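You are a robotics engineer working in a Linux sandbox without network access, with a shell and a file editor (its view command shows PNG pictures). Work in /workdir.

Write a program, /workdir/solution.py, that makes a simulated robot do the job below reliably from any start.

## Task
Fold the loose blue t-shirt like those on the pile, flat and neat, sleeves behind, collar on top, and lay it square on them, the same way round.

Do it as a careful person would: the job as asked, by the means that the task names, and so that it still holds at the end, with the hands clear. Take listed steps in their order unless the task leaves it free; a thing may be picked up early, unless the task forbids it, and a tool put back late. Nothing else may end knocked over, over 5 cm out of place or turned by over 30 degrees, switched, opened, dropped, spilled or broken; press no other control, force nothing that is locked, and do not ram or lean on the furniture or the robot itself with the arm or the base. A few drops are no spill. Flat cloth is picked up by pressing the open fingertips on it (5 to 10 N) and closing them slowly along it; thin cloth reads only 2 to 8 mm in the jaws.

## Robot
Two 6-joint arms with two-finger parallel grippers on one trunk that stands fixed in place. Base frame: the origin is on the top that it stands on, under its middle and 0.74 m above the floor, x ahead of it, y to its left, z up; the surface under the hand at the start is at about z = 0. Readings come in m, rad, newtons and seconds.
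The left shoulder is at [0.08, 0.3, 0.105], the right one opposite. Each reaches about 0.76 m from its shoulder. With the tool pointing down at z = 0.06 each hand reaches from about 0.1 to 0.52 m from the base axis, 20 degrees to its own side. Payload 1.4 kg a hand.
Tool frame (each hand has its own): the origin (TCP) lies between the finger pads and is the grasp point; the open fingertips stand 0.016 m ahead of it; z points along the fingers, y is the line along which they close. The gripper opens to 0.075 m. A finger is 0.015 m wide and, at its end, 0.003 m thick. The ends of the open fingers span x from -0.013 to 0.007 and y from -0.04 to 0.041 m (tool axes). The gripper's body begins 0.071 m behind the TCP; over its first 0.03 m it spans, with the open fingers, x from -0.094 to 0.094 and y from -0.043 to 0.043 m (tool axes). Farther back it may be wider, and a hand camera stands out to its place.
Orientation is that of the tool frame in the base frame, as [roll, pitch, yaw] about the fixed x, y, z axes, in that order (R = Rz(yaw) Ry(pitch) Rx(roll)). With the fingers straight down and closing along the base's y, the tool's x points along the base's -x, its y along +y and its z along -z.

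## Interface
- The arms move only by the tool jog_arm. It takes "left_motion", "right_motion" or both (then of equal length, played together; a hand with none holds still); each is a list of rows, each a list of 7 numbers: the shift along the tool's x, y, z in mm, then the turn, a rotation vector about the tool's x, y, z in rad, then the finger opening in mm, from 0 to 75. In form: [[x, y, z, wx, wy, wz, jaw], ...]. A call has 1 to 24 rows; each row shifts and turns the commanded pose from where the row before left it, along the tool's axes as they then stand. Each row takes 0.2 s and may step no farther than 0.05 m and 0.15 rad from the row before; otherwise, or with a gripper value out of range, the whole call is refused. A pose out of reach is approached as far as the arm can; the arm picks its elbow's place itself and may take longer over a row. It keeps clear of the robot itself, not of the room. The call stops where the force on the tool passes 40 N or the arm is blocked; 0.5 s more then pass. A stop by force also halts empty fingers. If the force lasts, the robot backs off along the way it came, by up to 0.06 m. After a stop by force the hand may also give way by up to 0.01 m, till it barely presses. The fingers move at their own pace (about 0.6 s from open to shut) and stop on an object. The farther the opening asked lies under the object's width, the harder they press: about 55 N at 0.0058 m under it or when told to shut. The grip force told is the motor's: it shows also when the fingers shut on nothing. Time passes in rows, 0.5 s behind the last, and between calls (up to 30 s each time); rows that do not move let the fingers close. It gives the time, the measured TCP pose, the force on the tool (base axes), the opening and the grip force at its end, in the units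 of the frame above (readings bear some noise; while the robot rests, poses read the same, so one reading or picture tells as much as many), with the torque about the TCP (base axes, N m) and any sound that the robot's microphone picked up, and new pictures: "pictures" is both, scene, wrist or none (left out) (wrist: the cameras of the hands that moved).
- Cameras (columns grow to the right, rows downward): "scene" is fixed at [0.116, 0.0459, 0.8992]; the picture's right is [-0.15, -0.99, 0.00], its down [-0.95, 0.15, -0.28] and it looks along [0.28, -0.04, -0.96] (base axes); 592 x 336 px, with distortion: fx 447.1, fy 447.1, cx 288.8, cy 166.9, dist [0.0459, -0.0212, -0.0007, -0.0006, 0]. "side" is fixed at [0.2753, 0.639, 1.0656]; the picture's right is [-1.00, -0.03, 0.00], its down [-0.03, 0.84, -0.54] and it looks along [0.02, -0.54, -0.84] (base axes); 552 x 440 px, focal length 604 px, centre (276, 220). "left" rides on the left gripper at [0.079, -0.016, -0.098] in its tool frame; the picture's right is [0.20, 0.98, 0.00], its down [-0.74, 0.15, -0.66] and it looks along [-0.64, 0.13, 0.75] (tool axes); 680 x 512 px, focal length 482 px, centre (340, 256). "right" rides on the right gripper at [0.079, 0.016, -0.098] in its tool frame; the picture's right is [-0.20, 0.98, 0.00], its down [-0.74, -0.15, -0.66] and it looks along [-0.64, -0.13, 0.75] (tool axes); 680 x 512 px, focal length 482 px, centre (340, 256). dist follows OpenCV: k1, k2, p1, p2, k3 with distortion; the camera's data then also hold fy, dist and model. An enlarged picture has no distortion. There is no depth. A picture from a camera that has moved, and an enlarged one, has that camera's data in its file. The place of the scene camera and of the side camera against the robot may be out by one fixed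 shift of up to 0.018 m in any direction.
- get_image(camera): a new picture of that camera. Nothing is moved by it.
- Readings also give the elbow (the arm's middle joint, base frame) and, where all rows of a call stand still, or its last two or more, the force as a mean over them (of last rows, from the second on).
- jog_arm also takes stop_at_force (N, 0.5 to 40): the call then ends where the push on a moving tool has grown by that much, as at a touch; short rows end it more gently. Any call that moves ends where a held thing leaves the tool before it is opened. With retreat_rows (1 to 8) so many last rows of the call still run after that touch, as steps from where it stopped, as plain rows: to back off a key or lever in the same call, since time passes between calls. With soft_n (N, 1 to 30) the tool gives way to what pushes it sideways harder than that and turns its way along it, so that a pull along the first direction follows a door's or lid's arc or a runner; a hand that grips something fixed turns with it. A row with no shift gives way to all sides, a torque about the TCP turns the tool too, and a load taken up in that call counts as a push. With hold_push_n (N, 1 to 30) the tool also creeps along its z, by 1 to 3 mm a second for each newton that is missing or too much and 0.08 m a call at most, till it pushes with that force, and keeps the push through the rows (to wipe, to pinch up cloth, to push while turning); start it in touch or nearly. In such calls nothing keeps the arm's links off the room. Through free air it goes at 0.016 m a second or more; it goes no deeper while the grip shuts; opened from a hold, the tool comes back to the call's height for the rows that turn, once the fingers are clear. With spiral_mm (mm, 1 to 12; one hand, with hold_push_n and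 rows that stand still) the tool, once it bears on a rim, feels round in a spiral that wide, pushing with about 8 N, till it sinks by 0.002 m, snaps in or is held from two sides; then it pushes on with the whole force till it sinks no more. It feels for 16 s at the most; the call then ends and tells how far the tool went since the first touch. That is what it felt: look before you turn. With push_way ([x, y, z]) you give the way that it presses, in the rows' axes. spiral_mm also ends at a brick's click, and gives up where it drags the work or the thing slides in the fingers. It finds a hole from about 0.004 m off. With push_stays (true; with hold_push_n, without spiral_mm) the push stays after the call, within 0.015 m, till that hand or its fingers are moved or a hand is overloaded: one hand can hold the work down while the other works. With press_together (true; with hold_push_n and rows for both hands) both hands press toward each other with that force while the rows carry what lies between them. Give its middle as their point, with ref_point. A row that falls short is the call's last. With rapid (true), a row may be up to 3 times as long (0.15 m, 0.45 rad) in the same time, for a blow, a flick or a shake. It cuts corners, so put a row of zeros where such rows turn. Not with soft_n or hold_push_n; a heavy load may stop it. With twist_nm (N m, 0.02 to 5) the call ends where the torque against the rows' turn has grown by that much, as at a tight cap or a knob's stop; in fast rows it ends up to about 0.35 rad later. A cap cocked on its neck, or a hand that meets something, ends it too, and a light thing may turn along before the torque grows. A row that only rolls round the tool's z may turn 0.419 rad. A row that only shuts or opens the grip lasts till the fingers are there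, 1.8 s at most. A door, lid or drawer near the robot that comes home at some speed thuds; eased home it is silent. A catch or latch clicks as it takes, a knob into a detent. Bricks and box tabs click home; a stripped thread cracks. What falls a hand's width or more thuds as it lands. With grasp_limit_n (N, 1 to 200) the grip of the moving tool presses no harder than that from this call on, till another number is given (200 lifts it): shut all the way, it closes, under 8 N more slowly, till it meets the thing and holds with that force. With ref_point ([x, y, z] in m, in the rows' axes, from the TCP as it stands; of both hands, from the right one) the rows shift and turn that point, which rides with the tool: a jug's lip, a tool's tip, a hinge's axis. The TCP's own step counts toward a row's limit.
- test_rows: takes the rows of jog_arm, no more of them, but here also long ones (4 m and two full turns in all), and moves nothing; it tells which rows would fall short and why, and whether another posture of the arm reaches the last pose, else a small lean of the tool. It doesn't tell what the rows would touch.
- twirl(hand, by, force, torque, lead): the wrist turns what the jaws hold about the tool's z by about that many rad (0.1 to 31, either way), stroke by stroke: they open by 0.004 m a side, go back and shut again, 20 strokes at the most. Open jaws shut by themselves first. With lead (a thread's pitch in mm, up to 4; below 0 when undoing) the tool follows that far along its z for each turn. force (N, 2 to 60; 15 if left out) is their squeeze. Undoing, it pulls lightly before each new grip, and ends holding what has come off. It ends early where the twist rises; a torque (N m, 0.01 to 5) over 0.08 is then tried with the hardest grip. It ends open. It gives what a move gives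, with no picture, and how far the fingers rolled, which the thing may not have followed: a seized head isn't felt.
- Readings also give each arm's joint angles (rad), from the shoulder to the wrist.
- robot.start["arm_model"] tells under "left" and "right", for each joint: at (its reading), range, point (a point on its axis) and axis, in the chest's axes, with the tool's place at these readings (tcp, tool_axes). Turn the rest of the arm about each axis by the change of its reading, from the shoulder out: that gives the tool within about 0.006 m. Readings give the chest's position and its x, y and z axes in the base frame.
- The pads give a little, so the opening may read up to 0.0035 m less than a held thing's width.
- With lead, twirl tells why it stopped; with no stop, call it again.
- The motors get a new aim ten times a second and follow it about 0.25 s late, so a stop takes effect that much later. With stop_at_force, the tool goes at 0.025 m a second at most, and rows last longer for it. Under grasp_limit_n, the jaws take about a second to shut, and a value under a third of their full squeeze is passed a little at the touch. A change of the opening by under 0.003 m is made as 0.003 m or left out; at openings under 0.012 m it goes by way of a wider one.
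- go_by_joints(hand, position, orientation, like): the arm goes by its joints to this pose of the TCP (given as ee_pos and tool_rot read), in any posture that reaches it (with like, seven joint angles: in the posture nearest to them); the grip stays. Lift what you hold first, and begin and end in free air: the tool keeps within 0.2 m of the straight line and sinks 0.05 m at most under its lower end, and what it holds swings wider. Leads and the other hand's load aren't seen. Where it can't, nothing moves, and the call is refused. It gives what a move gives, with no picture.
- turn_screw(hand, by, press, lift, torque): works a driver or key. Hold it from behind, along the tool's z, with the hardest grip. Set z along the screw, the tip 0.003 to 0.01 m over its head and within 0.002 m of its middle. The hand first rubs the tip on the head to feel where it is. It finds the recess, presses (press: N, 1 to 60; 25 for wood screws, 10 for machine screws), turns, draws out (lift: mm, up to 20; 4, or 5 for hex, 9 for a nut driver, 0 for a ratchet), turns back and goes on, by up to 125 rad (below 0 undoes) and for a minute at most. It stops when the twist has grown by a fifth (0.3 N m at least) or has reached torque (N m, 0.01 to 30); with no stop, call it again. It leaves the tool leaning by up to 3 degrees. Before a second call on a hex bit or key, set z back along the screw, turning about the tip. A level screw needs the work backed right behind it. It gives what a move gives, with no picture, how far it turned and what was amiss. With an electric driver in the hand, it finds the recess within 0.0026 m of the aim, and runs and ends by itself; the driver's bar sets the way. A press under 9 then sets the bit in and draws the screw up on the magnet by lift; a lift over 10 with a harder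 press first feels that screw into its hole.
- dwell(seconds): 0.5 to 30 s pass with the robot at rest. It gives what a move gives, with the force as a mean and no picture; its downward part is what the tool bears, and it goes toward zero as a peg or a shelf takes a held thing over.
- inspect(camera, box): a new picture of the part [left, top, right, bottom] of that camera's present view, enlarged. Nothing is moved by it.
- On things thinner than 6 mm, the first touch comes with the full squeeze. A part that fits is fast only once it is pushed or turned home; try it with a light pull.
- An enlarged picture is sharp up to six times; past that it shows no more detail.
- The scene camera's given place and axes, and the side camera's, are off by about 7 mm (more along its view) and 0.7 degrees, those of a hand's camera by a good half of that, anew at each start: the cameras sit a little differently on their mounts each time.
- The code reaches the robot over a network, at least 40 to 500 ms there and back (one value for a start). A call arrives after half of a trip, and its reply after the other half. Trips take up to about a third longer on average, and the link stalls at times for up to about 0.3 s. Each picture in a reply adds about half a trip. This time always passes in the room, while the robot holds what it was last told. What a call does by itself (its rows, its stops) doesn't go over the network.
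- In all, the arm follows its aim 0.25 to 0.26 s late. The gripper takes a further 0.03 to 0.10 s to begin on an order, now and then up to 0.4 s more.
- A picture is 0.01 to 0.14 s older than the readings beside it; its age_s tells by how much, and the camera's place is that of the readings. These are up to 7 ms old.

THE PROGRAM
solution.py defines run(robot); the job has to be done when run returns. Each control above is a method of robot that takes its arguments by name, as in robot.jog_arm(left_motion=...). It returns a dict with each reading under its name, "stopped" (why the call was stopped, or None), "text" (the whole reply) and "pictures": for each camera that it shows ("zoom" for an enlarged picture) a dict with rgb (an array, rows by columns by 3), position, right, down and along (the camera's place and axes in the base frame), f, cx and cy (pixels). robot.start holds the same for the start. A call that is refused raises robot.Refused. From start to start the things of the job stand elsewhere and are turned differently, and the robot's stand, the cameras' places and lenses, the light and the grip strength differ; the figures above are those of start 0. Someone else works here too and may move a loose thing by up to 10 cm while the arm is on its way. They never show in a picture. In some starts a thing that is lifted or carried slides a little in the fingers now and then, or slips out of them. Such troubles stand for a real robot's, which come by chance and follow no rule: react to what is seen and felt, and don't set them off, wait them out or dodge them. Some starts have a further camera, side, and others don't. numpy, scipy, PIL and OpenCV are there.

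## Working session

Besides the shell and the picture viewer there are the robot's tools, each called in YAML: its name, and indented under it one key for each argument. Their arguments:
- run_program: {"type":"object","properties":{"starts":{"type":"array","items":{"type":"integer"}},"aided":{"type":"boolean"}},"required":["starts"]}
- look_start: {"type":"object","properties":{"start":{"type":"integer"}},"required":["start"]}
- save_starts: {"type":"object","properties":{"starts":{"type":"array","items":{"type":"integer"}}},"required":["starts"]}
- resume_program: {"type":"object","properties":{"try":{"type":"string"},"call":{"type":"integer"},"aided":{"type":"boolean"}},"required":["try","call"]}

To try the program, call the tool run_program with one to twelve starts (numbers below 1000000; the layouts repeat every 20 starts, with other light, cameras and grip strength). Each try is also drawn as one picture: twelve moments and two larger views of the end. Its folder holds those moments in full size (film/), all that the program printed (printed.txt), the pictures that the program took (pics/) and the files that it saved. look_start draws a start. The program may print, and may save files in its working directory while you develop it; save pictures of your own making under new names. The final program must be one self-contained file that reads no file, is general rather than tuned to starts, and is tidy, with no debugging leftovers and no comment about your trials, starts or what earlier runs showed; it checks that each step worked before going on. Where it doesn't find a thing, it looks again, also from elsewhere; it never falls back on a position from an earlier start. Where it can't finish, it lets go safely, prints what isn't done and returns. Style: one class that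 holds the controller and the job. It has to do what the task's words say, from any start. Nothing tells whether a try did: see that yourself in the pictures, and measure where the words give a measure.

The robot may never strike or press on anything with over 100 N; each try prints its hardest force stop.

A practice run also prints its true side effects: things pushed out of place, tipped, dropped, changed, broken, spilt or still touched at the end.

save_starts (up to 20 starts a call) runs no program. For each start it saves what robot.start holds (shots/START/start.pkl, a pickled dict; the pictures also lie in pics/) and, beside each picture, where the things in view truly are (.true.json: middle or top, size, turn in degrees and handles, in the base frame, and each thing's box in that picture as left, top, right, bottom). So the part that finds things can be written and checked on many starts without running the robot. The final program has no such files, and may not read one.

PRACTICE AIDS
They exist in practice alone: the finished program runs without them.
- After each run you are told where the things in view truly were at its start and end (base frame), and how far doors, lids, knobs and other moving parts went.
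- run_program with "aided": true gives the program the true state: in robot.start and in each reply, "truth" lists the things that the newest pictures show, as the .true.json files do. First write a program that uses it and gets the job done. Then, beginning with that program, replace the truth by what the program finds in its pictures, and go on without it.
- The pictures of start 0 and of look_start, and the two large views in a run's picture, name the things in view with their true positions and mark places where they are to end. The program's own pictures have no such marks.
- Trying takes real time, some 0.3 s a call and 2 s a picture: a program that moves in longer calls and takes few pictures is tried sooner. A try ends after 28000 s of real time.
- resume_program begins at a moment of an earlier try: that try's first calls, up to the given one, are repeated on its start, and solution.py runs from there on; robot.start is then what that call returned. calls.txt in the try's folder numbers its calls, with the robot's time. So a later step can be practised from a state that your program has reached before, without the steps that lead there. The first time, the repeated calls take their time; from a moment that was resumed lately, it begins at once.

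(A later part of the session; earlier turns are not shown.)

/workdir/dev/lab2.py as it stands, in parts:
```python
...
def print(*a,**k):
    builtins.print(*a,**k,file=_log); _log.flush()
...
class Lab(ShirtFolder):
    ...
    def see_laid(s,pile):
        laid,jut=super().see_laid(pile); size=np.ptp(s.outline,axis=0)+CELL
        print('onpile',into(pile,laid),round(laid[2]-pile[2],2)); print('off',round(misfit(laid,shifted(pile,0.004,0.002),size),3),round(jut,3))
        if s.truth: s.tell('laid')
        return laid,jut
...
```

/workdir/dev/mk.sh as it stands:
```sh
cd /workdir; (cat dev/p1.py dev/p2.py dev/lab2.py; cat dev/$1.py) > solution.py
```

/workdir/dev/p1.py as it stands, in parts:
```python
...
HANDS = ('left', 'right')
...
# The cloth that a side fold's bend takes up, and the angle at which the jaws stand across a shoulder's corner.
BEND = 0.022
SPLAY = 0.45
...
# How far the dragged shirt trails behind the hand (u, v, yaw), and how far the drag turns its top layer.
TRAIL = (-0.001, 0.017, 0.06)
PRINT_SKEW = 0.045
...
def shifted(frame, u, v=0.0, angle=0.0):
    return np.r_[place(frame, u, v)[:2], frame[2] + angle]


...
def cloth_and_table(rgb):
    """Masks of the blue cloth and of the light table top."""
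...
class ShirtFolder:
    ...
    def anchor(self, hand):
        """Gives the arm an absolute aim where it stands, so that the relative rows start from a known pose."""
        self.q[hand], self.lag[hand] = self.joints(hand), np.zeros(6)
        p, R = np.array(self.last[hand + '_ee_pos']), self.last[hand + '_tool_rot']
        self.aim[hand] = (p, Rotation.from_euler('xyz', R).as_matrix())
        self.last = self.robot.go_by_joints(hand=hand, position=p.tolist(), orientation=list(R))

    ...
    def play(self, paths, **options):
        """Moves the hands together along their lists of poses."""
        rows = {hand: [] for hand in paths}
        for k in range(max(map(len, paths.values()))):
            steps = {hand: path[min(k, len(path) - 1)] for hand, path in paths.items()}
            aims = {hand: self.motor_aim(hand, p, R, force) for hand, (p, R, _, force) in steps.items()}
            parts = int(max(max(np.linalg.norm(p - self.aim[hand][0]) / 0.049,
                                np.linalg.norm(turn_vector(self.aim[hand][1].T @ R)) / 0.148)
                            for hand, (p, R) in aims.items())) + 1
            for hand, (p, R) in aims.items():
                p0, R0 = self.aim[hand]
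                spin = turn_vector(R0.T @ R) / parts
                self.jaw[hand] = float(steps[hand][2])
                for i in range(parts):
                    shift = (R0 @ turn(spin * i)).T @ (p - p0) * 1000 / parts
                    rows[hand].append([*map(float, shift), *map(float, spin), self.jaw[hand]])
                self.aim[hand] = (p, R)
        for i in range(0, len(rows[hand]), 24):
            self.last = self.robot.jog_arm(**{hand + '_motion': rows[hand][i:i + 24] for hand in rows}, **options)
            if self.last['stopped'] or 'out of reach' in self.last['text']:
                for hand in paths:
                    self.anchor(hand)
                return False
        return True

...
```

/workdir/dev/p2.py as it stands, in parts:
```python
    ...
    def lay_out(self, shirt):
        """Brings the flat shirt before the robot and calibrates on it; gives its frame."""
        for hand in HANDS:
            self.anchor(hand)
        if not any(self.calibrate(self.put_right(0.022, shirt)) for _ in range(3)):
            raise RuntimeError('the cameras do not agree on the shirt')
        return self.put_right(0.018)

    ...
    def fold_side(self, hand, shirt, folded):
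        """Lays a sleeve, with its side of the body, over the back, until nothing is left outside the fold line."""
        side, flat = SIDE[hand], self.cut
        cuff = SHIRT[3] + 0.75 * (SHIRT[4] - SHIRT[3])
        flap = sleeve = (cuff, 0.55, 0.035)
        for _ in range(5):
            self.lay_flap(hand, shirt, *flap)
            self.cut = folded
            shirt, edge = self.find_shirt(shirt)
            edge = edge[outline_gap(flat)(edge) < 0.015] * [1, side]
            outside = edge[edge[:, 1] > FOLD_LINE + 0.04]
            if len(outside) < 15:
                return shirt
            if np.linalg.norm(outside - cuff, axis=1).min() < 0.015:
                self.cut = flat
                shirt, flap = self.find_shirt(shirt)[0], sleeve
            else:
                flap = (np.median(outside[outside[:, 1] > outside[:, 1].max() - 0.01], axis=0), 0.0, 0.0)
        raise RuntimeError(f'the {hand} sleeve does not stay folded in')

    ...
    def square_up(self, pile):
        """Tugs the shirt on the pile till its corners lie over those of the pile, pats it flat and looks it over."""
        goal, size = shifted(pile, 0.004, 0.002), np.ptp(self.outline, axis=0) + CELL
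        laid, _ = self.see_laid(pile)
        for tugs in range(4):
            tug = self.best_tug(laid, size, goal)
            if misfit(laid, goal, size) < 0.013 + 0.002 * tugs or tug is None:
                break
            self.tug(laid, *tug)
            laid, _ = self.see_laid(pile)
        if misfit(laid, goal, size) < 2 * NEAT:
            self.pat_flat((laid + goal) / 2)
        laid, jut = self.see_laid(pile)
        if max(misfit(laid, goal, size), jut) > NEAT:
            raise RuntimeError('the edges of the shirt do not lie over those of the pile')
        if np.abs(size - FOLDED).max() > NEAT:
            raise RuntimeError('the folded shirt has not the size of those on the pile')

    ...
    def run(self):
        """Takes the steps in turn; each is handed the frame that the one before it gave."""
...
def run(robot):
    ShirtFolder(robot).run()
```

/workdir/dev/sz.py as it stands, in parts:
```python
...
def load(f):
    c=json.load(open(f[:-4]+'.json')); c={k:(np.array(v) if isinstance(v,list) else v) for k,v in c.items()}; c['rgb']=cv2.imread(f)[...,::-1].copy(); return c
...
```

```bash
cd /workdir; cp dev/p1.py dev/p1_v26.py; cp dev/p2.py dev/p2_v26.py
python3 - <<'E'
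p=open('dev/p1.py').read()
p=p.replace("""                for hand in paths:
                    self.anchor(hand)
                return False""","""                for hand in HANDS:
                    self.anchor(hand)
                return False""")
p=p.replace("BEND = 0.022","BEND = 0.017").replace("TRAIL = (-0.001, 0.017, 0.06)","TRAIL = (-0.001, 0.015, 0.06)")
open('dev/p1.py','w').write(p)
p=open('dev/p2.py').read()
p=p.replace("(cuff, 0.55, 0.035)","(cuff, 0.55, 0.033)").replace("shifted(pile, 0.004, 0.002)","shifted(pile, 0.004)")
open('dev/p2.py','w').write(p)
p=open('dev/lab2.py').read()
p=p.replace("shifted(pile,0.004,0.002)","shifted(pile,0.004)")
open('dev/lab2.py','w').write(p)
E
diff dev/p1.py dev/p1_v26.py; diff dev/p2.py dev/p2_v26.py
cat > dev/e29.py <<'E'
def trial(robot):
    Lab(robot).run()
E
sh dev/mk.sh e29; python3 -c "import ast;ast.parse(open('solution.py').read())"; grep -n "one-hand\|right_ee_pos" runs/033_start239/calls.txt | head -3; head -c 1500 runs/033_start239/calls.txt
```

```text
40c40
< BEND = 0.017
---
> BEND = 0.022
55c55
< TRAIL = (-0.001, 0.015, 0.06)
---
> TRAIL = (-0.001, 0.017, 0.06)
414c414
<                 for hand in HANDS:
---
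>                 for hand in paths:
327c327
<         flap = sleeve = (cuff, 0.55, 0.033)
---
>         flap = sleeve = (cuff, 0.55, 0.035)
546c546
<         goal, size = shifted(pile, 0.004), np.ptp(self.outline, axis=0) + CELL
---
>         goal, size = shifted(pile, 0.004, 0.002), np.ptp(self.outline, axis=0) + CELL
1 0.8 s go_by_joints
2 1.6 s go_by_joints
3 4.0 s jog_arm
4 4.0 s get_image
5 8.2 s jog_arm
6 8.3 s get_image
7 11.2 s jog_arm
8 13.8 s jog_arm
9 15.2 s jog_arm
10 17.8 s jog_arm
11 17.9 s get_image
12 20.9 s jog_arm
13 21.0 s get_image
14 23.9 s jog_arm
15 25.3 s jog_arm
16 26.7 s jog_arm
17 29.1 s jog_arm
18 29.2 s get_image
19 32.1 s jog_arm
20 32.2 s get_image
21 35.0 s jog_arm
22 36.6 s jog_arm
23 38.0 s jog_arm
24 40.9 s jog_arm
25 40.9 s get_image
26 43.7 s jog_arm
27 43.8 s get_image
28 46.7 s jog_arm
29 48.3 s jog_arm
30 49.7 s jog_arm
31 52.1 s jog_arm
32 52.2 s get_image
33 52.6 s get_image
34 56.3 s jog_arm
35 56.4 s get_image
36 59.2 s jog_arm
37 59.3 s get_image
38 61.2 s jog_arm
39 61.3 s get_image
40 66.4 s jog_arm
41 68.5 s jog_arm
42 68.6 s get_image
43 71.5 s jog_arm
44 71.5 s get_image
45 73.4 s jog_arm
46 73.4 s get_image
47 76.9 s jog_arm
48 77.0 s get_image
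49 85.2 s jog_arm
50 85.3 s get_image
51 88.2 s jog_arm
52 88.3 s get_image
53 91.2 s jog_arm
54 92.5 s jog_arm
55 95.1 s jog_arm
56 99.2 s jog_arm
57 102.5 s jog_arm
58 106.4 s jog_arm
59 106.4 s get_image
60 106.7 s get_image
61 110.0 s jog_arm
62 110.0 s get_image
63 112.9 s jog_arm
64 114.5 s jog_arm
65 115.9 s jog_arm
66 119.3 s jog_arm
67 119.4 s get_image
68 122.8 s jog_arm
69 122.9 s get_image
70 125.8 s jog_arm
71 127.4 s jog_arm
72 128.8 s jog_arm
73 132.4 s jog_arm
74 132.5 s get_image
75 134.8 s jog_arm
76 134.8 s get_image
77 137.7 s jog_arm
78 139.1 s jog_arm
79 141.7 s jog_arm
80 145.7
```

run_program:
  starts: [260,261,262,263,264,265,266,267,269,271,277,279]
  aided: true

```text
start 260: the program ran to its end; ended at 447 s after 188 calls; force stops 0; side effects: none; picture: runs/034_start260/film.png
truly, at the start (base frame, m): blue t-shirt middle [0.364, 0.051, 0.002], its own corners (two of the hem, then the upper outer ends) [[0.141, -0.126, 0.002], [0.125, 0.207, 0.002], [0.467, 0.309, 0.003], [0.491, -0.195, 0.003]], the middle of its top edge [0.567, 0.061, 0.002], 100% lying open; folded blue t-shirt middle [0.236, 0.496, 0.031], turned -62.0 degrees; folded blue t-shirt middle [0.239, 0.484, 0.01], turned -64.0 degrees
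truly, at the end (base frame, m): blue t-shirt middle [0.236, 0.49, 0.053], its own corners (two of the hem, then the upper outer ends) [[0.274, 0.577, 0.047], [0.344, 0.474, 0.047], [0.258, 0.521, 0.047], [0.181, 0.539, 0.051]], the middle of its top edge [0.332, 0.547, 0.043], 28% lying open; folded blue t-shirt middle [0.236, 0.496, 0.031], turned -62.0 degrees; folded blue t-shirt middle [0.239, 0.484, 0.01], turned -64.0 degrees

start 261: the program ran to its end; ended at 432 s after 197 calls; force stops 0; side effects: none; picture: runs/034_start261/film.png
truly, at the start (base frame, m): blue t-shirt middle [0.369, -0.043, 0.002], its own corners (two of the hem, then the upper outer ends) [[0.165, -0.242, 0.002], [0.115, 0.087, 0.002], [0.445, 0.224, 0.003], [0.52, -0.275, 0.003]], the middle of its top edge [0.57, -0.013, 0.002], 100% lying open; folded blue t-shirt middle [0.235, 0.492, 0.031], turned -84.0 degrees; folded blue t-shirt middle [0.237, 0.488, 0.01], turned -87.0 degrees
truly, at the end (base frame, m): blue t-shirt middle [0.238, 0.487, 0.053], its own corners (two of the hem, then the upper outer ends) [[0.323, 0.549, 0.048], [0.324, 0.412, 0.047], [0.275, 0.533, 0.056], [0.256, 0.518, 0.046]], the middle of its top edge [0.345, 0.505, 0.043], 28% lying open; folded blue t-shirt middle [0.235, 0.494, 0.031], turned -83.0 degrees; folded blue t-shirt middle [0.237, 0.488, 0.01], turned -86.0 degrees

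start 262: the program ran to its end; ended at 52 s after 35 calls; force stops 0; side effects: none; picture: runs/034_start262/film.png
truly, at the start (base frame, m): blue t-shirt middle [0.317, 0.018, 0.002], its own corners (two of the hem, then the upper outer ends) [[0.046, -0.072, 0.002], [0.145, 0.246, 0.002], [0.502, 0.225, 0.003], [0.351, -0.257, 0.003]], the middle of its top edge [0.51, -0.042, 0.002], 100% lying open; folded blue t-shirt middle [0.255, 0.529, 0.031], turned -62.0 degrees; folded blue t-shirt middle [0.257, 0.517, 0.01], turned -65.0 degrees
truly, at the end (base frame, m): blue t-shirt middle [0.317, 0.018, 0.002], its own corners (two of the hem, then the upper outer ends) [[0.046, -0.072, 0.002], [0.145, 0.246, 0.002], [0.502, 0.225, 0.003], [0.351, -0.257, 0.003]], the middle of its top edge [0.51, -0.042, 0.002], 100% lying open; folded blue t-shirt middle [0.255, 0.529, 0.031], turned -62.0 degrees; folded blue t-shirt middle [0.257, 0.517, 0.01], turned -65.0 degrees

start 263: the program ran to its end; ended at 464 s after 186 calls; force stops 0; side effects: none; picture: runs/034_start263/film.png
truly, at the start (base frame, m): blue t-shirt middle [0.305, 0.012, 0.002], its own corners (two of the hem, then the upper outer ends) [[0.124, -0.209, 0.002], [0.038, 0.112, 0.002], [0.35, 0.285, 0.003], [0.481, -0.202, 0.003]], the middle of its top edge [0.501, 0.064, 0.002], 100% lying open; folded blue t-shirt middle [0.277, 0.518, 0.031], turned -85.0 degrees; folded blue t-shirt middle [0.279, 0.513, 0.01], turned -87.0 degrees
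truly, at the end (base frame, m): blue t-shirt middle [0.27, 0.512, 0.052], its own corners (two of the hem, then the upper outer ends) [[0.347, 0.582, 0.047], [0.36, 0.437, 0.047], [0.306, 0.541, 0.047], [0.278, 0.538, 0.046]], the middle of its top edge [0.383, 0.521, 0.046], 29% lying open; folded blue t-shirt middle [0.277, 0.519, 0.031], turned -84.0 degrees; folded blue t-shirt middle [0.279, 0.513, 0.01], turned -87.0 degrees

start 264: the program ran to its end; ended at 413 s after 190 calls; force stops 0; side effects: none; picture: runs/034_start264/film.png
truly, at the start (base frame, m): blue t-shirt middle [0.329, -0.058, 0.002], its own corners (two of the hem, then the upper outer ends) [[0.153, -0.283, 0.002], [0.06, 0.037, 0.002], [0.369, 0.216, 0.003], [0.509, -0.269, 0.003]], the middle of its top edge [0.524, -0.002, 0.002], 100% lying open; folded blue t-shirt middle [0.317, 0.372, 0.031], turned -115.0 degrees; folded blue t-shirt middle [0.31, 0.37, 0.01], turned -118.0 degrees
truly, at the end (base frame, m): blue t-shirt middle [0.32, 0.374, 0.053], its own corners (two of the hem, then the upper outer ends) [[0.421, 0.393, 0.047], [0.373, 0.278, 0.046], [0.355, 0.379, 0.052], [0.331, 0.367, 0.046]], the middle of its top edge [0.423, 0.343, 0.044], 27% lying open; folded blue t-shirt middle [0.317, 0.373, 0.031], turned -115.0 degrees; folded blue t-shirt middle [0.31, 0.37, 0.01], turned -118.0 degrees

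start 265: the program ran to its end; ended at 392 s after 178 calls; force stops 0; side effects: none; picture: runs/034_start265/film.png
truly, at the start (base frame, m): blue t-shirt middle [0.44, 0.081, 0.002], its own corners (two of the hem, then the upper outer ends) [[0.233, -0.115, 0.002], [0.188, 0.215, 0.002], [0.52, 0.346, 0.003], [0.588, -0.154, 0.003]], the middle of its top edge [0.641, 0.108, 0.002], 100% lying open; folded blue t-shirt middle [0.241, 0.469, 0.031], turned -74.0 degrees; folded blue t-shirt middle [0.243, 0.466, 0.01], turned -77.0 degrees
truly, at the end (base frame, m): blue t-shirt middle [0.235, 0.469, 0.052], its own corners (two of the hem, then the upper outer ends) [[0.305, 0.543, 0.047], [0.343, 0.419, 0.047], [0.255, 0.512, 0.056], [0.247, 0.488, 0.046]], the middle of its top edge [0.334, 0.519, 0.044], 29% lying open; folded blue t-shirt middle [0.24, 0.47, 0.031], turned -74.0 degrees; folded blue t-shirt middle [0.243, 0.466, 0.01], turned -77.0 degrees

start 266: the program ran to its end; ended at 394 s after 200 calls; force stops 0; side effects: none; picture: runs/034_start266/film.png
truly, at the start (base frame, m): blue t-shirt middle [0.337, -0.035, 0.002], its own corners (two of the hem, then the upper outer ends) [[0.08, -0.158, 0.002], [0.139, 0.17, 0.002], [0.495, 0.193, 0.003], [0.405, -0.304, 0.003]], the middle of its top edge [0.537, -0.071, 0.002], 100% lying open; folded blue t-shirt middle [0.297, 0.416, 0.031], turned -104.0 degrees; folded blue t-shirt middle [0.293, 0.407, 0.01], turned -107.0 degrees
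truly, at the end (base frame, m): blue t-shirt middle [0.289, 0.428, 0.053], its own corners (two of the hem, then the upper outer ends) [[0.388, 0.464, 0.048], [0.348, 0.334, 0.046], [0.312, 0.388, 0.046], [0.305, 0.449, 0.047]], the middle of its top edge [0.393, 0.401, 0.043], 27% lying open; folded blue t-shirt middle [0.297, 0.418, 0.031], turned -104.0 degrees; folded blue t-shirt middle [0.293, 0.407, 0.01], turned -107.0 degrees

start 267: the program ran to its end; ended at 395 s after 185 calls; force stops 0; side effects: none; picture: runs/034_start267/film.png
truly, at the start (base frame, m): blue t-shirt middle [0.378, 0.01, 0.002], its own corners (two of the hem, then the upper outer ends) [[0.202, -0.215, 0.002], [0.109, 0.105, 0.002], [0.418, 0.284, 0.003], [0.558, -0.201, 0.003]], the middle of its top edge [0.573, 0.066, 0.002], 100% lying open; folded blue t-shirt middle [0.24, 0.534, 0.031], turned -61.0 degrees; folded blue t-shirt middle [0.242, 0.523, 0.01], turned -64.0 degrees
truly, at the end (base frame, m): blue t-shirt middle [0.229, 0.529, 0.052], its own corners (two of the hem, then the upper outer ends) [[0.275, 0.632, 0.048], [0.346, 0.508, 0.047], [0.242, 0.579, 0.058], [0.246, 0.546, 0.046]], the middle of its top edge [0.314, 0.596, 0.046], 29% lying open; folded blue t-shirt middle [0.24, 0.535, 0.031], turned -61.0 degrees; folded blue t-shirt middle [0.242, 0.523, 0.01], turned -64.0 degrees

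start 269: the program ran to its end; ended at 426 s after 190 calls; force stops 0; side effects: none; picture: runs/034_start269/film.png
truly, at the start (base frame, m): blue t-shirt middle [0.356, -0.066, 0.002], its own corners (two of the hem, then the upper outer ends) [[0.113, -0.216, 0.002], [0.137, 0.116, 0.002], [0.488, 0.177, 0.003], [0.453, -0.326, 0.003]], the middle of its top edge [0.558, -0.081, 0.002], 100% lying open; folded blue t-shirt middle [0.313, 0.448, 0.031], turned -87.0 degrees; folded blue t-shirt middle [0.313, 0.441, 0.01], turned -90.0 degrees
truly, at the end (base frame, m): blue t-shirt middle [0.304, 0.448, 0.052], its own corners (two of the hem, then the upper outer ends) [[0.394, 0.505, 0.047], [0.39, 0.373, 0.046], [0.355, 0.486, 0.055], [0.303, 0.43, 0.046]], the middle of its top edge [0.413, 0.459, 0.043], 29% lying open; folded blue t-shirt middle [0.313, 0.448, 0.031], turned -87.0 degrees; folded blue t-shirt middle [0.313, 0.441, 0.01], turned -89.0 degrees

start 271: the program ran to its end; ended at 426 s after 193 calls; force stops 0; side effects: none; picture: runs/034_start271/film.png
truly, at the start (base frame, m): blue t-shirt middle [0.413, 0.043, 0.002], its own corners (two of the hem, then the upper outer ends) [[0.189, -0.133, 0.002], [0.175, 0.199, 0.002], [0.517, 0.3, 0.003], [0.539, -0.204, 0.003]], the middle of its top edge [0.616, 0.052, 0.002], 100% lying open; folded blue t-shirt middle [0.28, 0.39, 0.031], turned -75.0 degrees; folded blue t-shirt middle [0.282, 0.387, 0.01], turned -77.0 degrees
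truly, at the end (base frame, m): blue t-shirt middle [0.285, 0.388, 0.053], its own corners (two of the hem, then the upper outer ends) [[0.355, 0.472, 0.048], [0.384, 0.335, 0.047], [0.312, 0.431, 0.054], [0.285, 0.42, 0.046]], the middle of its top edge [0.388, 0.42, 0.042], 28% lying open; folded blue t-shirt middle [0.278, 0.393, 0.031], turned -74.0 degrees; folded blue t-shirt middle [0.282, 0.387, 0.01], turned -77.0 degrees

start 277: the program ran to its end; ended at 379 s after 184 calls; force stops 0; side effects: none; picture: runs/034_start277/film.png
truly, at the start (base frame, m): blue t-shirt middle [0.463, 0.008, 0.002], its own corners (two of the hem, then the upper outer ends) [[0.216, -0.135, 0.002], [0.249, 0.197, 0.002], [0.602, 0.248, 0.003], [0.553, -0.254, 0.003]], the middle of its top edge [0.665, -0.011, 0.002], 100% lying open; folded blue t-shirt middle [0.28, 0.474, 0.031], turned -92.0 degrees; folded blue t-shirt middle [0.279, 0.463, 0.01], turned -94.0 degrees
truly, at the end (base frame, m): blue t-shirt middle [0.282, 0.466, 0.052], its own corners (two of the hem, then the upper outer ends) [[0.372, 0.517, 0.048], [0.354, 0.381, 0.047], [0.327, 0.496, 0.051], [0.282, 0.446, 0.047]], the middle of its top edge [0.392, 0.478, 0.043], 28% lying open; folded blue t-shirt middle [0.28, 0.475, 0.031], turned -91.0 degrees; folded blue t-shirt middle [0.279, 0.463, 0.01], turned -94.0 degrees

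start 279: the program ran to its end; ended at 385 s after 189 calls; force stops 0; side effects: none; picture: runs/034_start279/film.png
truly, at the start (base frame, m): blue t-shirt middle [0.37, -0.066, 0.002], its own corners (two of the hem, then the upper outer ends) [[0.187, -0.285, 0.002], [0.104, 0.037, 0.002], [0.418, 0.207, 0.003], [0.544, -0.282, 0.003]], the middle of its top edge [0.566, -0.016, 0.002], 100% lying open; folded blue t-shirt middle [0.256, 0.432, 0.031], turned -91.0 degrees; folded blue t-shirt middle [0.255, 0.422, 0.01], turned -93.0 degrees
truly, at the end (base frame, m): blue t-shirt middle [0.246, 0.432, 0.052], its own corners (two of the hem, then the upper outer ends) [[0.323, 0.483, 0.047], [0.329, 0.349, 0.048], [0.28, 0.449, 0.051], [0.293, 0.388, 0.047]], the middle of its top edge [0.357, 0.435, 0.043], 27% lying open; folded blue t-shirt middle [0.256, 0.432, 0.031], turned -91.0 degrees; folded blue t-shirt middle [0.255, 0.422, 0.01], turned -93.0 degrees
```

```bash
cd /workdir; cat runs/034_start262/log.txt | cut -c1-200 | head -80; cat runs/034_start262/printed.txt; ls runs/034_start262
```

```text
find_shirt.park.go rt2 t3.9 
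    l p[216 473 147] err[-4  3 -3] rot[1 1 0] F[2 1 3] w74.9
    r p[ 301 -302  131] err[ 1 -2  1] rot[0 0 0] F[3 2 2] w74.9
shirt [ 0.096  0.086 -0.311] 0.92
slide_shirt.hover.go rt6 t7.6 
    l p[265 175  66] err[ 1  1 -2] rot[0 0 0] F[1 0 3] w40.0
    r p[ 374 -145   69] err[1 1 1] rot[ 0 -1  0] F[-6 -2 -2] w40.0
strayed
put_right.slide_shirt.rise rt7 t9.3 
    l p[267 174 140] err[3 0 2] rot[ 0 -1  0] F[ 1  0 -3] w40.0
    r p[ 374 -146  138] err[ 1 -1  0] rot[ 1 -3  0] F[ 0  1 -3] w40.0
find_shirt.park.go rt8 t12.0 
    l p[215 475 151] err[-5  5  1] rot[1 1 0] F[3 3 3] w74.9
    r p[ 300 -304  127] err[ 0 -4 -3] rot[-1  0  0] F[5 1 2] w74.9
shirt [ 0.096  0.086 -0.312] 0.94
slide_shirt.hover.go rt11 t15.0 
    l p[265 172  68] err[ 1 -2  0] rot[0 0 0] F[1 1 2] w40.0
    r p[ 377 -143   71] err[3 2 3] rot[ 0 -1  0] F[-6 -3 -1] w40.0
strayed
put_right.slide_shirt.rise rt13 t16.6 
    l p[270 171 137] err[ 6 -2 -1] rot[ 0 -1  0] F[-1 -1 -2] w40.0
    r p[ 373 -146  137] err[ 0 -1 -1] rot[ 1 -3 -1] F[-1 -1 -3] w40.0
find_shirt.park.go rt15 t19.3 
    l p[219 474 147] err[-1  4 -3] rot[1 1 0] F[3 3 3] w74.9
    r p[ 300 -305  131] err[ 0 -5  1] rot[-1  0  0] F[3 1 2] w74.9
shirt [ 0.096  0.086 -0.311] 0.94
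slide_shirt.hover.go rt17 t22.3 
    l p[263 171  68] err[ 0 -2  0] rot[0 0 0] F[ 1 -1  2] w40.0
    r p[ 376 -142   73] err[3 4 5] rot[ 0 -1  0] F[-6 -3 -2] w40.0
strayed
put_right.slide_shirt.rise rt20 t23.9 
    l p[267 170 139] err[ 3 -3  1] rot[ 0 -1  0] F[ 0  1 -2] w40.0
    r p[ 377 -145  137] err[ 3  1 -1] rot[ 1 -3 -1] F[ 0  1 -2] w40.0
find_shirt.park.go rt22 t26.5 
    l p[217 471 151] err[-3  1  1] rot[1 1 0] F[2 2 2] w74.9
    r p[ 302 -305  131] err[ 2 -5  1] rot[-1  0  0] F[4 0 3] w74.9
shirt [ 0.096  0.086 -0.311] 0.94
slide_shirt.hover.go rt25 t29.6 
    l p[262 174  68] err[-1  1  0] rot[0 0 0] F[ 0 -1  2] w40.0
    r p[ 374 -143   73] err[1 2 5] rot[ 0 -1  0] F[-5 -3 -2] w40.0
strayed
put_right.slide_shirt.rise rt27 t31.3 
    l p[267 173 142] err[ 4 -1  4] rot[ 0 -1  0] F[ 0  0 -3] w40.0
    r p[ 376 -145  137] err[ 2  0 -1] rot[ 1 -3 -1] F[ 0  0 -3] w40.0
find_shirt.park.go rt29 t34.0 
    l p[217 471 149] err[-3  1 -1] rot[1 1 1] F[2 2 3] w74.9
    r p[ 299 -300  129] err[-1  0 -1] rot[-1  0  0] F[3 1 3] w74.9
shirt [ 0.096  0.086 -0.311] 0.94
slide_shirt.hover.go rt32 t36.9 
    l p[264 174  70] err[1 0 2] rot[0 0 0] F[ 0 -1  2] w40.0
    r p[ 376 -145   71] err[2 0 3] rot[ 0 -1  0] F[-5 -2 -1] w40.0
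strayed
put_right.slide_shirt.rise rt34 t38.6 
    l p[270 172 138] err[ 6 -2  0] rot[ 0 -1  0] F[-1  0 -2] w40.0
    r p[ 374 -147  136] err[ 1 -1 -2] rot[ 1 -3 -1] F[-1  0 -2] w40.0
find_shirt.park.go rt36 t41.4 
    l p[218 474 153] err[-2  4  3] rot[1 1 0] F[2 3 3] w74.9
    r p[ 298 -300  127] err[-2  0 -3] rot[-1  0  0] F[4 1 2] w74.9
shirt [ 0.096  0.086 -0.311] 0.94
slide_shirt.hover.go rt39 t44.4 
    l p[261 172  71] err[-2 -1  3] rot[0 0 0] F[0 0 2] w40.0
    r p[ 378 -145   68] err[5 0 0] rot[ 0 -1  0] F[-6 -3 -1] w40.0
strayed
put_right.slide_shirt.rise rt41 t46.2 
    l p[266 171 139] err[ 2 -3  1] rot[0 0 0] F[ 0  0 -3] w40.0
    r p[ 376 -148  135] err[ 3 -2 -3] rot[ 1 -3 -1] F[-1  0 -3] w40.0
Not done: laying the shirt out, folding its sleeves in, folding it in two, laying it on the pile, making it lie square and flat (the shirt cannot be slid before the robot).
withdraw.go rt45 t52.0 
    l p[ 95 559 268] err[-5 -2 -1] rot[-1  2  0] F[ 1  0 -2] w74.9
    r p[ 303 -301  177] err[ 2 -1 -1] rot[0 0 0] F[3 2 3] w74.9
00_find_shirt_scene.json
00_find_shirt_scene.png
01_undisturbed_scene.json
01_undisturbed_scene.png
02_find_shirt_scene.json
02_find_shirt_scene.png
03_undisturbed_scene.json
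03_undisturbed_scene.png
04_find_shirt_scene.json
04_find_shirt_scene.png
05_undisturbed_scene.json
05_undisturbed_scene.png
06_find_shirt_scene.json
06_find_shirt_scene.png
07_undisturbed_scene.json
07_undisturbed_scene.png
08_find_shirt_scene.json
08_find_shirt_scene.png
09_undisturbed_scene.json
09_undisturbed_scene.png
10_find_shirt_scene.json
10_find_shirt_scene.png
11_undisturbed_scene.json
11_undisturbed_scene.png
calls.txt
film
film.png
log.txt
pics
printed.txt
solution.py
```

View /workdir/runs/034_start262/film.png

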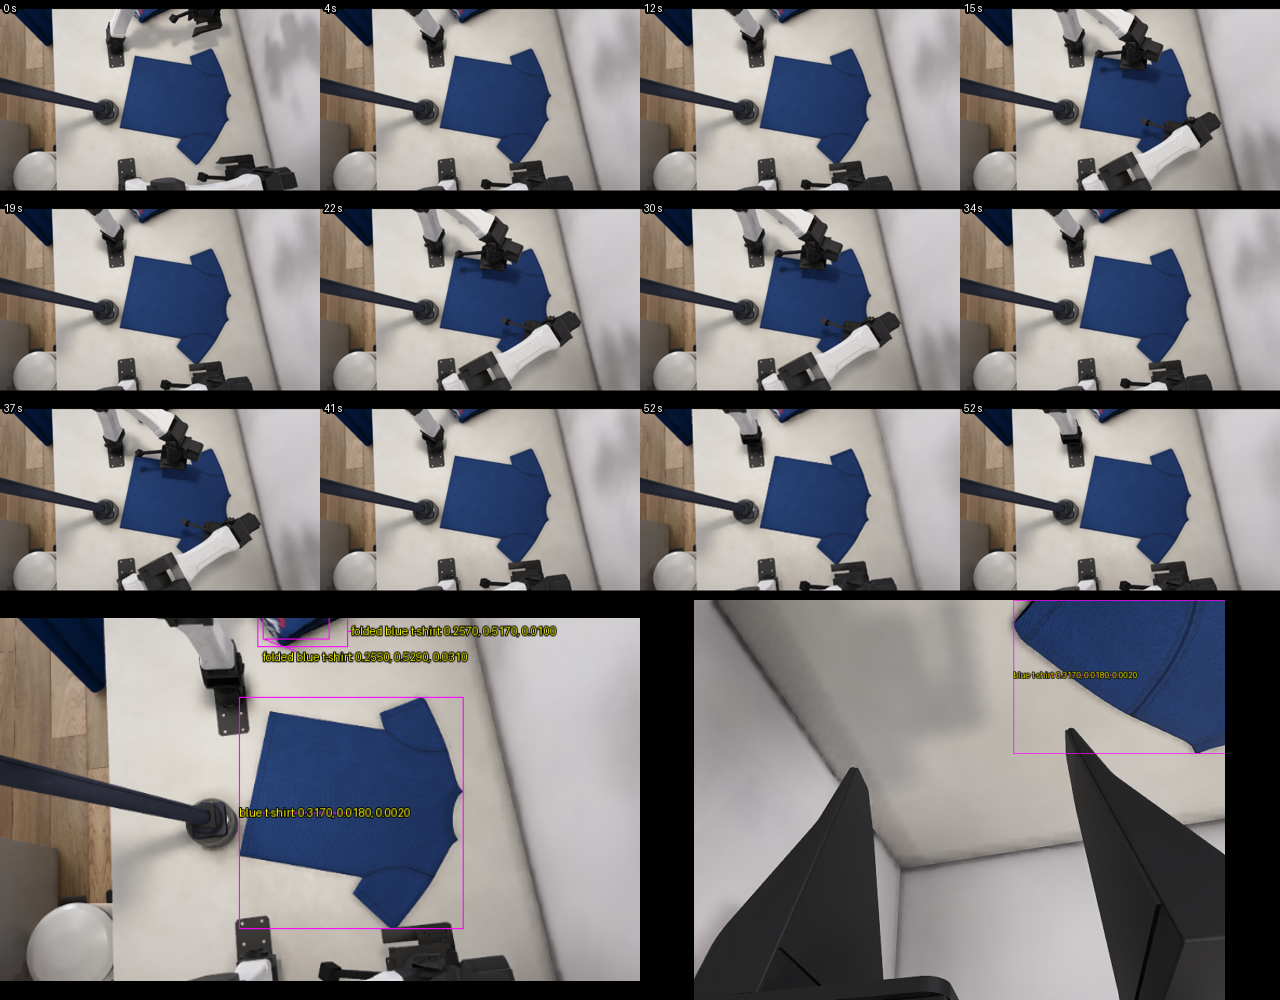

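```bash
cd /workdir; cat > /tmp/m.py <<'E'
import sys,json,numpy as np,cv2
exec(open('/workdir/dev/p1.py').read())
ims=[]
for f in sys.argv[1:]:
    rgb=cv2.imread(f)[...,::-1].copy(); cl,tb=cloth_and_table(rgb)
    s=cv2.GaussianBlur(rgb.astype(np.float32),(0,0),0.8); b=(s[...,2]-s[...,0])/(s.sum(-1)+30)
    m=np.zeros_like(rgb); m[cl]=(255,0,0); m[tb]=(200,200,200)
    bb=cv2.applyColorMap(np.clip((b+0.1)*500,0,255).astype(np.uint8),cv2.COLORMAP_JET)
    ims.append(np.hstack([rgb[...,::-1],m,bb]))
cv2.imwrite('/tmp/m.png',np.vstack(ims))
E
python3 /tmp/m.py runs/034_start262/00_*.png runs/034_start262/01_*.png
```

```text
(no output)
```

View /tmp/m.png

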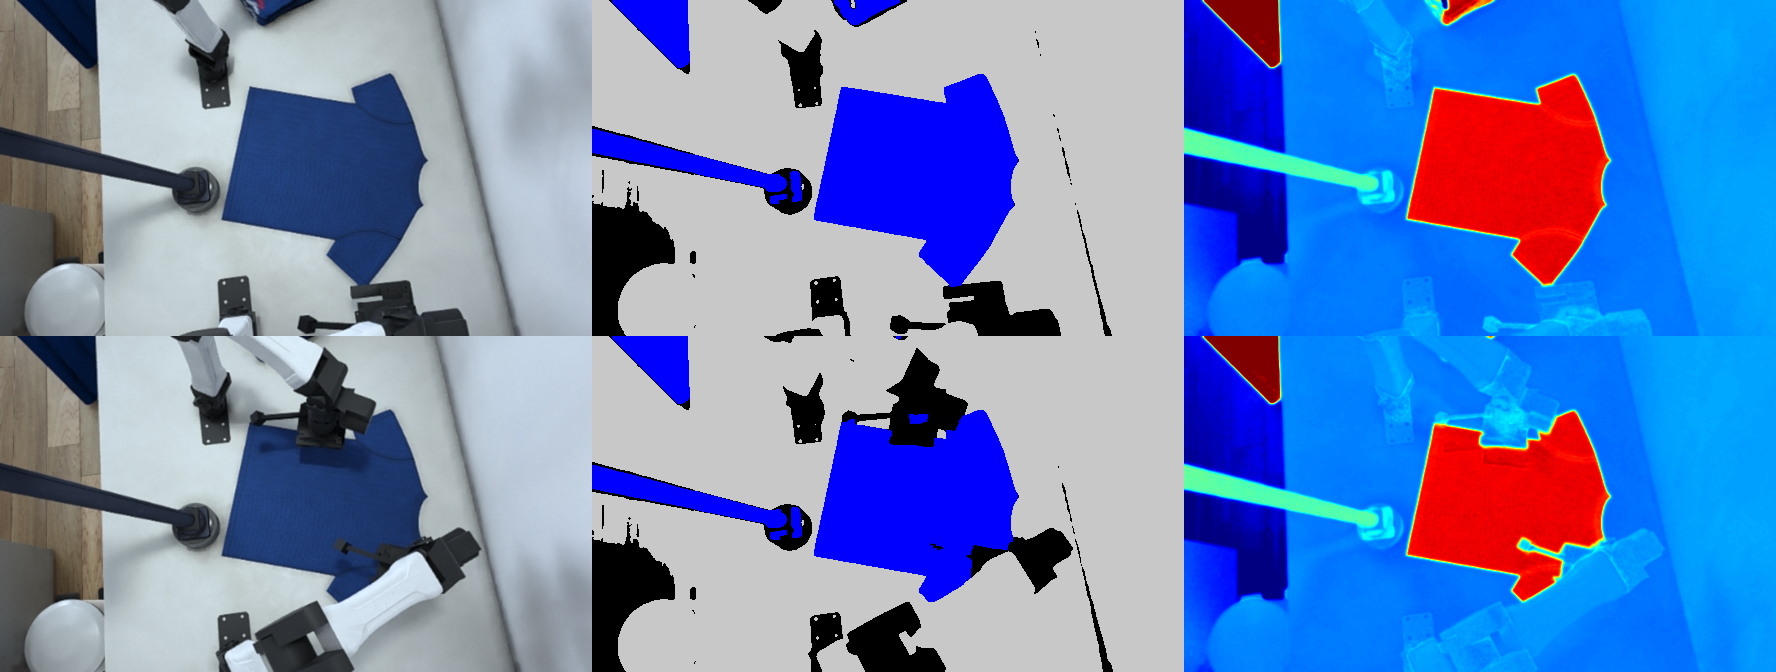

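```bash
cd /workdir; ls shots | wc -l; ls shots/100 shots/100/pics 2>/dev/null; cat > /tmp/st.py <<'E'
import sys,glob,re,os,numpy as np,cv2,pickle
rows=[]
fs=[]
for d in sorted(glob.glob('runs/0[123]*_start*')):
    for pat in ('*_undisturbed_scene.png','*_calibrate_left.png','*_calibrate_right.png','*_look_down_left.png'):
        g=sorted(glob.glob(d+'/'+pat)); fs+= g[:1]+g[-1:] if 'look' in pat or 'undist' in pat else g[:1]
fs+=sorted(glob.glob('shots/*/pics/*_scene.png'))+sorted(glob.glob('shots/*/pics/*_left.png'))+sorted(glob.glob('shots/*/pics/*_right.png'))
print(len(fs))
for f in fs:
    rgb=cv2.imread(f)[...,::-1]; s=cv2.GaussianBlur(rgb.astype(np.float32),(0,0),0.8); b=(s[...,2]-s[...,0])/(s.sum(-1)+30)
    red=s[...,0]; tb=red>0.7*np.percentile(red,90); t=np.median(b[tb]); m=b>t+0.1
    c=np.median(b[m]) if m.sum()>500 else np.nan; c5=np.percentile(b[cv2.erode(m.astype(np.uint8),np.ones((9,9)))>0],3) if m.sum()>3000 else np.nan
    dark=(s.max(-1)<0.35*np.median(red[tb]))&(b<t+0.5*(c-t) if c==c else True); dark=cv2.erode(dark.astype(np.uint8),np.ones((9,9)))>0
    be=cv2.erode(b,np.ones((5,5)))
    rows.append((f,t,c,c5,np.median(b[dark]) if dark.any() else np.nan,be[dark].max() if dark.any() else np.nan,np.median(red[tb]),m.mean()))
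pickle.dump(rows,open('/tmp/st.pkl','wb'))
for kind in ('undisturbed','calibrate_left','calibrate_right','look_down','_scene.png','shots.*left','shots.*right'):
    A=np.array([r[1:] for r in rows if re.search(kind,r[0])]); print(kind,len(A)); 
    if len(A): print(np.nanpercentile(A,[0,2,50,98,100],axis=0).round(3))
E
python3 /tmp/st.py 2>&1 | tail -60
```

```text
20
   2.32413e+02  5.66000e-01]
 [ 2.10000e-02  3.07000e-01  2.39000e-01  5.00000e-02  8.30000e-02
   2.54656e+02  6.00000e-01]
 [ 3.80000e-02  3.37000e-01  2.63000e-01  6.70000e-02  1.15000e-01
   2.54697e+02  6.16000e-01]]
calibrate_right 131
[[-7.10000e-02  1.93000e-01  1.28000e-01 -1.15000e-01 -3.10000e-02
   1.79767e+02  4.87000e-01]
 [-6.70000e-02  2.03000e-01  1.33000e-01 -9.80000e-02 -1.20000e-02
   1.97301e+02  4.97000e-01]
 [-2.60000e-02  2.46000e-01  1.75000e-01 -4.20000e-02  3.50000e-02
   2.33095e+02  5.55000e-01]
 [ 0.00000e+00  2.83000e-01  2.07000e-01  1.00000e-03  7.70000e-02
   2.54703e+02  6.01000e-01]
 [ 1.40000e-02  2.89000e-01  2.15000e-01  1.20000e-02  1.00000e-01
   2.54812e+02  6.02000e-01]]
look_down 240
[[-7.10000e-02  2.18000e-01  1.72000e-01 -1.14000e-01 -8.50000e-02
   1.72047e+02  1.22000e-01]
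 [-6.20000e-02  2.47000e-01  1.94000e-01 -8.80000e-02 -4.90000e-02
   1.91903e+02  1.26000e-01]
 [-2.60000e-02  2.80000e-01  2.38000e-01 -4.40000e-02  2.00000e-03
   2.30884e+02  2.07000e-01]
 [ 1.10000e-02  3.38000e-01  2.92000e-01  1.70000e-02  6.70000e-02
   2.54676e+02  3.61000e-01]
 [ 6.20000e-02  4.91000e-01  3.45000e-01  4.80000e-02  1.27000e-01
   2.54811e+02  4.34000e-01]]
_scene.png 164
[[-1.00000e-01  2.41000e-01  2.11000e-01 -1.01000e-01 -5.40000e-02
   1.39100e+02  5.80000e-02]
 [-7.80000e-02  2.48000e-01  2.19000e-01 -8.60000e-02 -4.30000e-02
   1.69775e+02  6.40000e-02]
 [-4.10000e-02  2.86000e-01  2.63000e-01 -4.10000e-02  3.70000e-02
   2.08472e+02  1.34000e-01]
 [-1.00000e-03  3.34000e-01  3.08000e-01  1.40000e-02  9.90000e-02
   2.44321e+02  2.13000e-01]
 [ 3.00000e-02  4.58000e-01  3.37000e-01  4.30000e-02  1.41000e-01
   2.53789e+02  2.29000e-01]]
shots.*left 20
[[-6.60000e-02  2.38000e-01  2.00000e-01 -7.10000e-02 -5.10000e-02
   1.75063e+02  6.10000e-02]
 [-6.50000e-02  2.39000e-01  2.00000e-01 -6.70000e-02 -5.10000e-02
   1.77788e+02  7.10000e-02]
 [-4.00000e-02  2.69000e-01  2.26000e-01 -3.60000e-02 -1.70000e-02
   2.13023e+02  1.39000e-01]
 [ 1.80000e-02  3.19000e-01  2.52000e-01  3.10000e-02  5.40000e-02
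   2.47412e+02  2.69000e-01]
 [ 2.80000e-02  3.33000e-01  2.56000e-01  5.30000e-02  8.00000e-02
   2.54692e+02  2.72000e-01]]
shots.*right 20
[[-1.22000e-01  1.80000e-01  1.24000e-01 -1.31000e-01 -1.16000e-01
   1.65868e+02  1.00000e-02]
 [-1.06000e-01  1.97000e-01  1.49000e-01 -1.14000e-01 -9.80000e-02
   1.68940e+02  1.10000e-02]
 [-4.50000e-02  2.61000e-01  2.18000e-01 -4.10000e-02 -2.60000e-02
   1.98929e+02  8.40000e-02]
 [-2.00000e-02  2.91000e-01  2.59000e-01 -1.00000e-03  1.50000e-02
   2.46302e+02  2.39000e-01]
 [-1.70000e-02  2.93000e-01  2.60000e-01  8.00000e-03  2.20000e-02
   2.54319e+02  2.47000e-01]]
```

```bash
cd /workdir; cat > /tmp/st2.py <<'E'
import pickle,re,numpy as np
np.set_printoptions(precision=3,suppress=True,linewidth=200)
rows=pickle.load(open('/tmp/st.pkl','rb'))
for kind in ('undisturbed','calibrate_left','calibrate_right','look_down','shots.*scene','shots.*left'):
    R=[r for r in rows if re.search(kind,r[0])]; A=np.array([r[1:] for r in R]); B=np.c_[A[:,0],A[:,1:5]-A[:,:1],(A[:,4]-A[:,0])/(A[:,1]-A[:,0])]
    print(kind,len(A),'t, cloth-t, cloth low-t, dark-t, dark max-t, share'); print(np.nanpercentile(B,[0,2,50,98,100],axis=0))
    print([R[i][0][5:] for i in np.argsort(-np.nan_to_num(B[:,4]))[:4]], [R[i][0][5:] for i in np.argsort(np.nan_to_num(B[:,2],nan=1))[:2]])
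E
python3 /tmp/st2.py; grep -c strayed runs/0*/log.txt | grep -v ":0"
```

```text
undisturbed 144 t, cloth-t, cloth low-t, dark-t, dark max-t, share
[[-0.1    0.3    0.265 -0.023  0.003  0.01 ]
 [-0.08   0.311  0.28  -0.018  0.014  0.046]
 [-0.042  0.324  0.303 -0.002  0.082  0.252]
 [-0.     0.344  0.322  0.015  0.109  0.338]
 [ 0.03   0.476  0.331  0.02   0.112  0.344]]
['034_start262/11_undisturbed_scene.png', '034_start262/01_undisturbed_scene.png', '028_start182/01_undisturbed_scene.png', '028_start182/23_undisturbed_scene.png'] ['030_start220/27_undisturbed_scene.png', '030_start229/25_undisturbed_scene.png']
calibrate_left 131 t, cloth-t, cloth low-t, dark-t, dark max-t, share
[[-0.061  0.225  0.157 -0.073 -0.018 -0.078]
 [-0.053  0.235  0.161 -0.065 -0.004 -0.018]
 [-0.021  0.273  0.203 -0.01   0.044  0.159]
 [ 0.021  0.296  0.226  0.029  0.076  0.261]
 [ 0.038  0.299  0.229  0.033  0.078  0.268]]
['021_start13/05_calibrate_left.png', '024_start101/04_calibrate_left.png', '021_start10/05_calibrate_left.png', '028_start193/04_calibrate_left.png'] ['033_start249/06_calibrate_left.png', '033_start238/02_calibrate_left.png']
calibrate_right 131 t, cloth-t, cloth low-t, dark-t, dark max-t, share
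[[-0.071  0.198  0.128 -0.115 -0.009 -0.047]
 [-0.067  0.235  0.159 -0.058  0.022  0.089]
 [-0.026  0.275  0.203 -0.013  0.061  0.223]
 [ 0.     0.299  0.228  0.013  0.095  0.325]
 [ 0.014  0.305  0.232  0.017  0.101  0.344]]
['023_start10/07_calibrate_right.png', '024_start110/07_calibrate_right.png', '021_start10/08_calibrate_right.png', '028_start193/07_calibrate_right.png'] ['026_start140/07_calibrate_right.png', '030_start227/09_calibrate_right.png']
look_down 240 t, cloth-t, cloth low-t, dark-t, dark max-t, share
[[-0.071  0.254  0.193 -0.068 -0.036 -0.142]
 [-0.062  0.269  0.215 -0.051 -0.017 -0.067]
 [-0.026  0.309  0.266 -0.016  0.028  0.089]
 [ 0.011  0.332  0.289  0.008  0.072  0.242]
 [ 0.062  0.494  0.348  0.014  0.101  0.337]]
['030_start230/25_look_down_left.png', '034_start267/25_look_down_left.png', '026_start145/26_look_down_left.png', '033_start243/25_look_down_left.png'] ['025_start132/25_look_down_left.png', '029_start209/33_look_down_left.png']
shots.*scene 20 t, cloth-t, cloth low-t, dark-t, dark max-t, share
[[-0.055  0.307  0.293 -0.024 -0.003 -0.008]
 [-0.053  0.309  0.295 -0.019  0.003  0.008]
 [-0.033  0.323  0.307  0.     0.083  0.263]
 [-0.004  0.339  0.323  0.019  0.112  0.34 ]
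 [-0.003  0.339  0.323  0.02   0.116  0.358]]
['/9/pics/000_scene.png', '/13/pics/000_scene.png', '/7/pics/000_scene.png', '/3/pics/000_scene.png'] ['/0/pics/000_scene.png', '/11/pics/000_scene.png']
shots.*left 20 t, cloth-t, cloth low-t, dark-t, dark max-t, share
[[-0.066  0.252  0.21  -0.057 -0.044 -0.173]
 [-0.065  0.266  0.21  -0.038 -0.023 -0.093]
 [-0.04   0.312  0.268  0.007  0.022  0.073]
 [ 0.018  0.333  0.292  0.026  0.049  0.163]
 [ 0.028  0.334  0.294  0.026  0.051  0.168]]
['/9/pics/000_left.png', '/10/pics/000_left.png', '/11/pics/000_left.png', '/13/pics/000_left.png'] ['/0/pics/000_left.png', '/9/pics/000_left.png']
runs/027_start160/log.txt:6
runs/027_start161/log.txt:7
runs/027_start163/log.txt:8
runs/027_start164/log.txt:8
runs/027_start166/log.txt:8
runs/027_start167/log.txt:7
runs/027_start170/log.txt:8
runs/027_start171/log.txt:6
runs/027_start172/log.txt:7
runs/027_start174/log.txt:7
runs/027_start178/log.txt:8
runs/027_start179/log.txt:8
runs/028_start182/log.txt:7
runs/028_start184/log.txt:8
runs/028_start185/log.txt:7
runs/028_start186/log.txt:7
runs/028_start188/log.txt:7
runs/028_start189/log.txt:7
runs/028_start190/log.txt:7
runs/028_start193/log.txt:7
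runs/028_start195/log.txt:8
runs/028_start196/log.txt:7
runs/028_start197/log.txt:7
runs/028_start199/log.txt:7
runs/029_start200/log.txt:7
runs/029_start202/log.txt:6
runs/029_start204/log.txt:7
runs/029_start205/log.txt:8
runs/029_start206/log.txt:7
runs/029_start209/log.txt:11
runs/029_start210/log.txt:7
runs/029_start213/log.txt:8
runs/029_start214/log.txt:8
runs/029_start215/log.txt:7
runs/029_start216/log.txt:9
runs/029_start219/log.txt:8
runs/030_start220/log.txt:9
runs/030_start221/log.txt:7
runs/030_start222/log.txt:7
runs/030_start223/log.txt:8
runs/030_start224/log.txt:8
runs/030_start225/log.txt:8
runs/030_start226/log.txt:7
runs/030_start227/log.txt:8
runs/030_start228/log.txt:8
runs/030_start229/log.txt:8
runs/030_start230/log.txt:7
runs/030_start231/log.txt:6
runs/034_start262/log.txt:6
```

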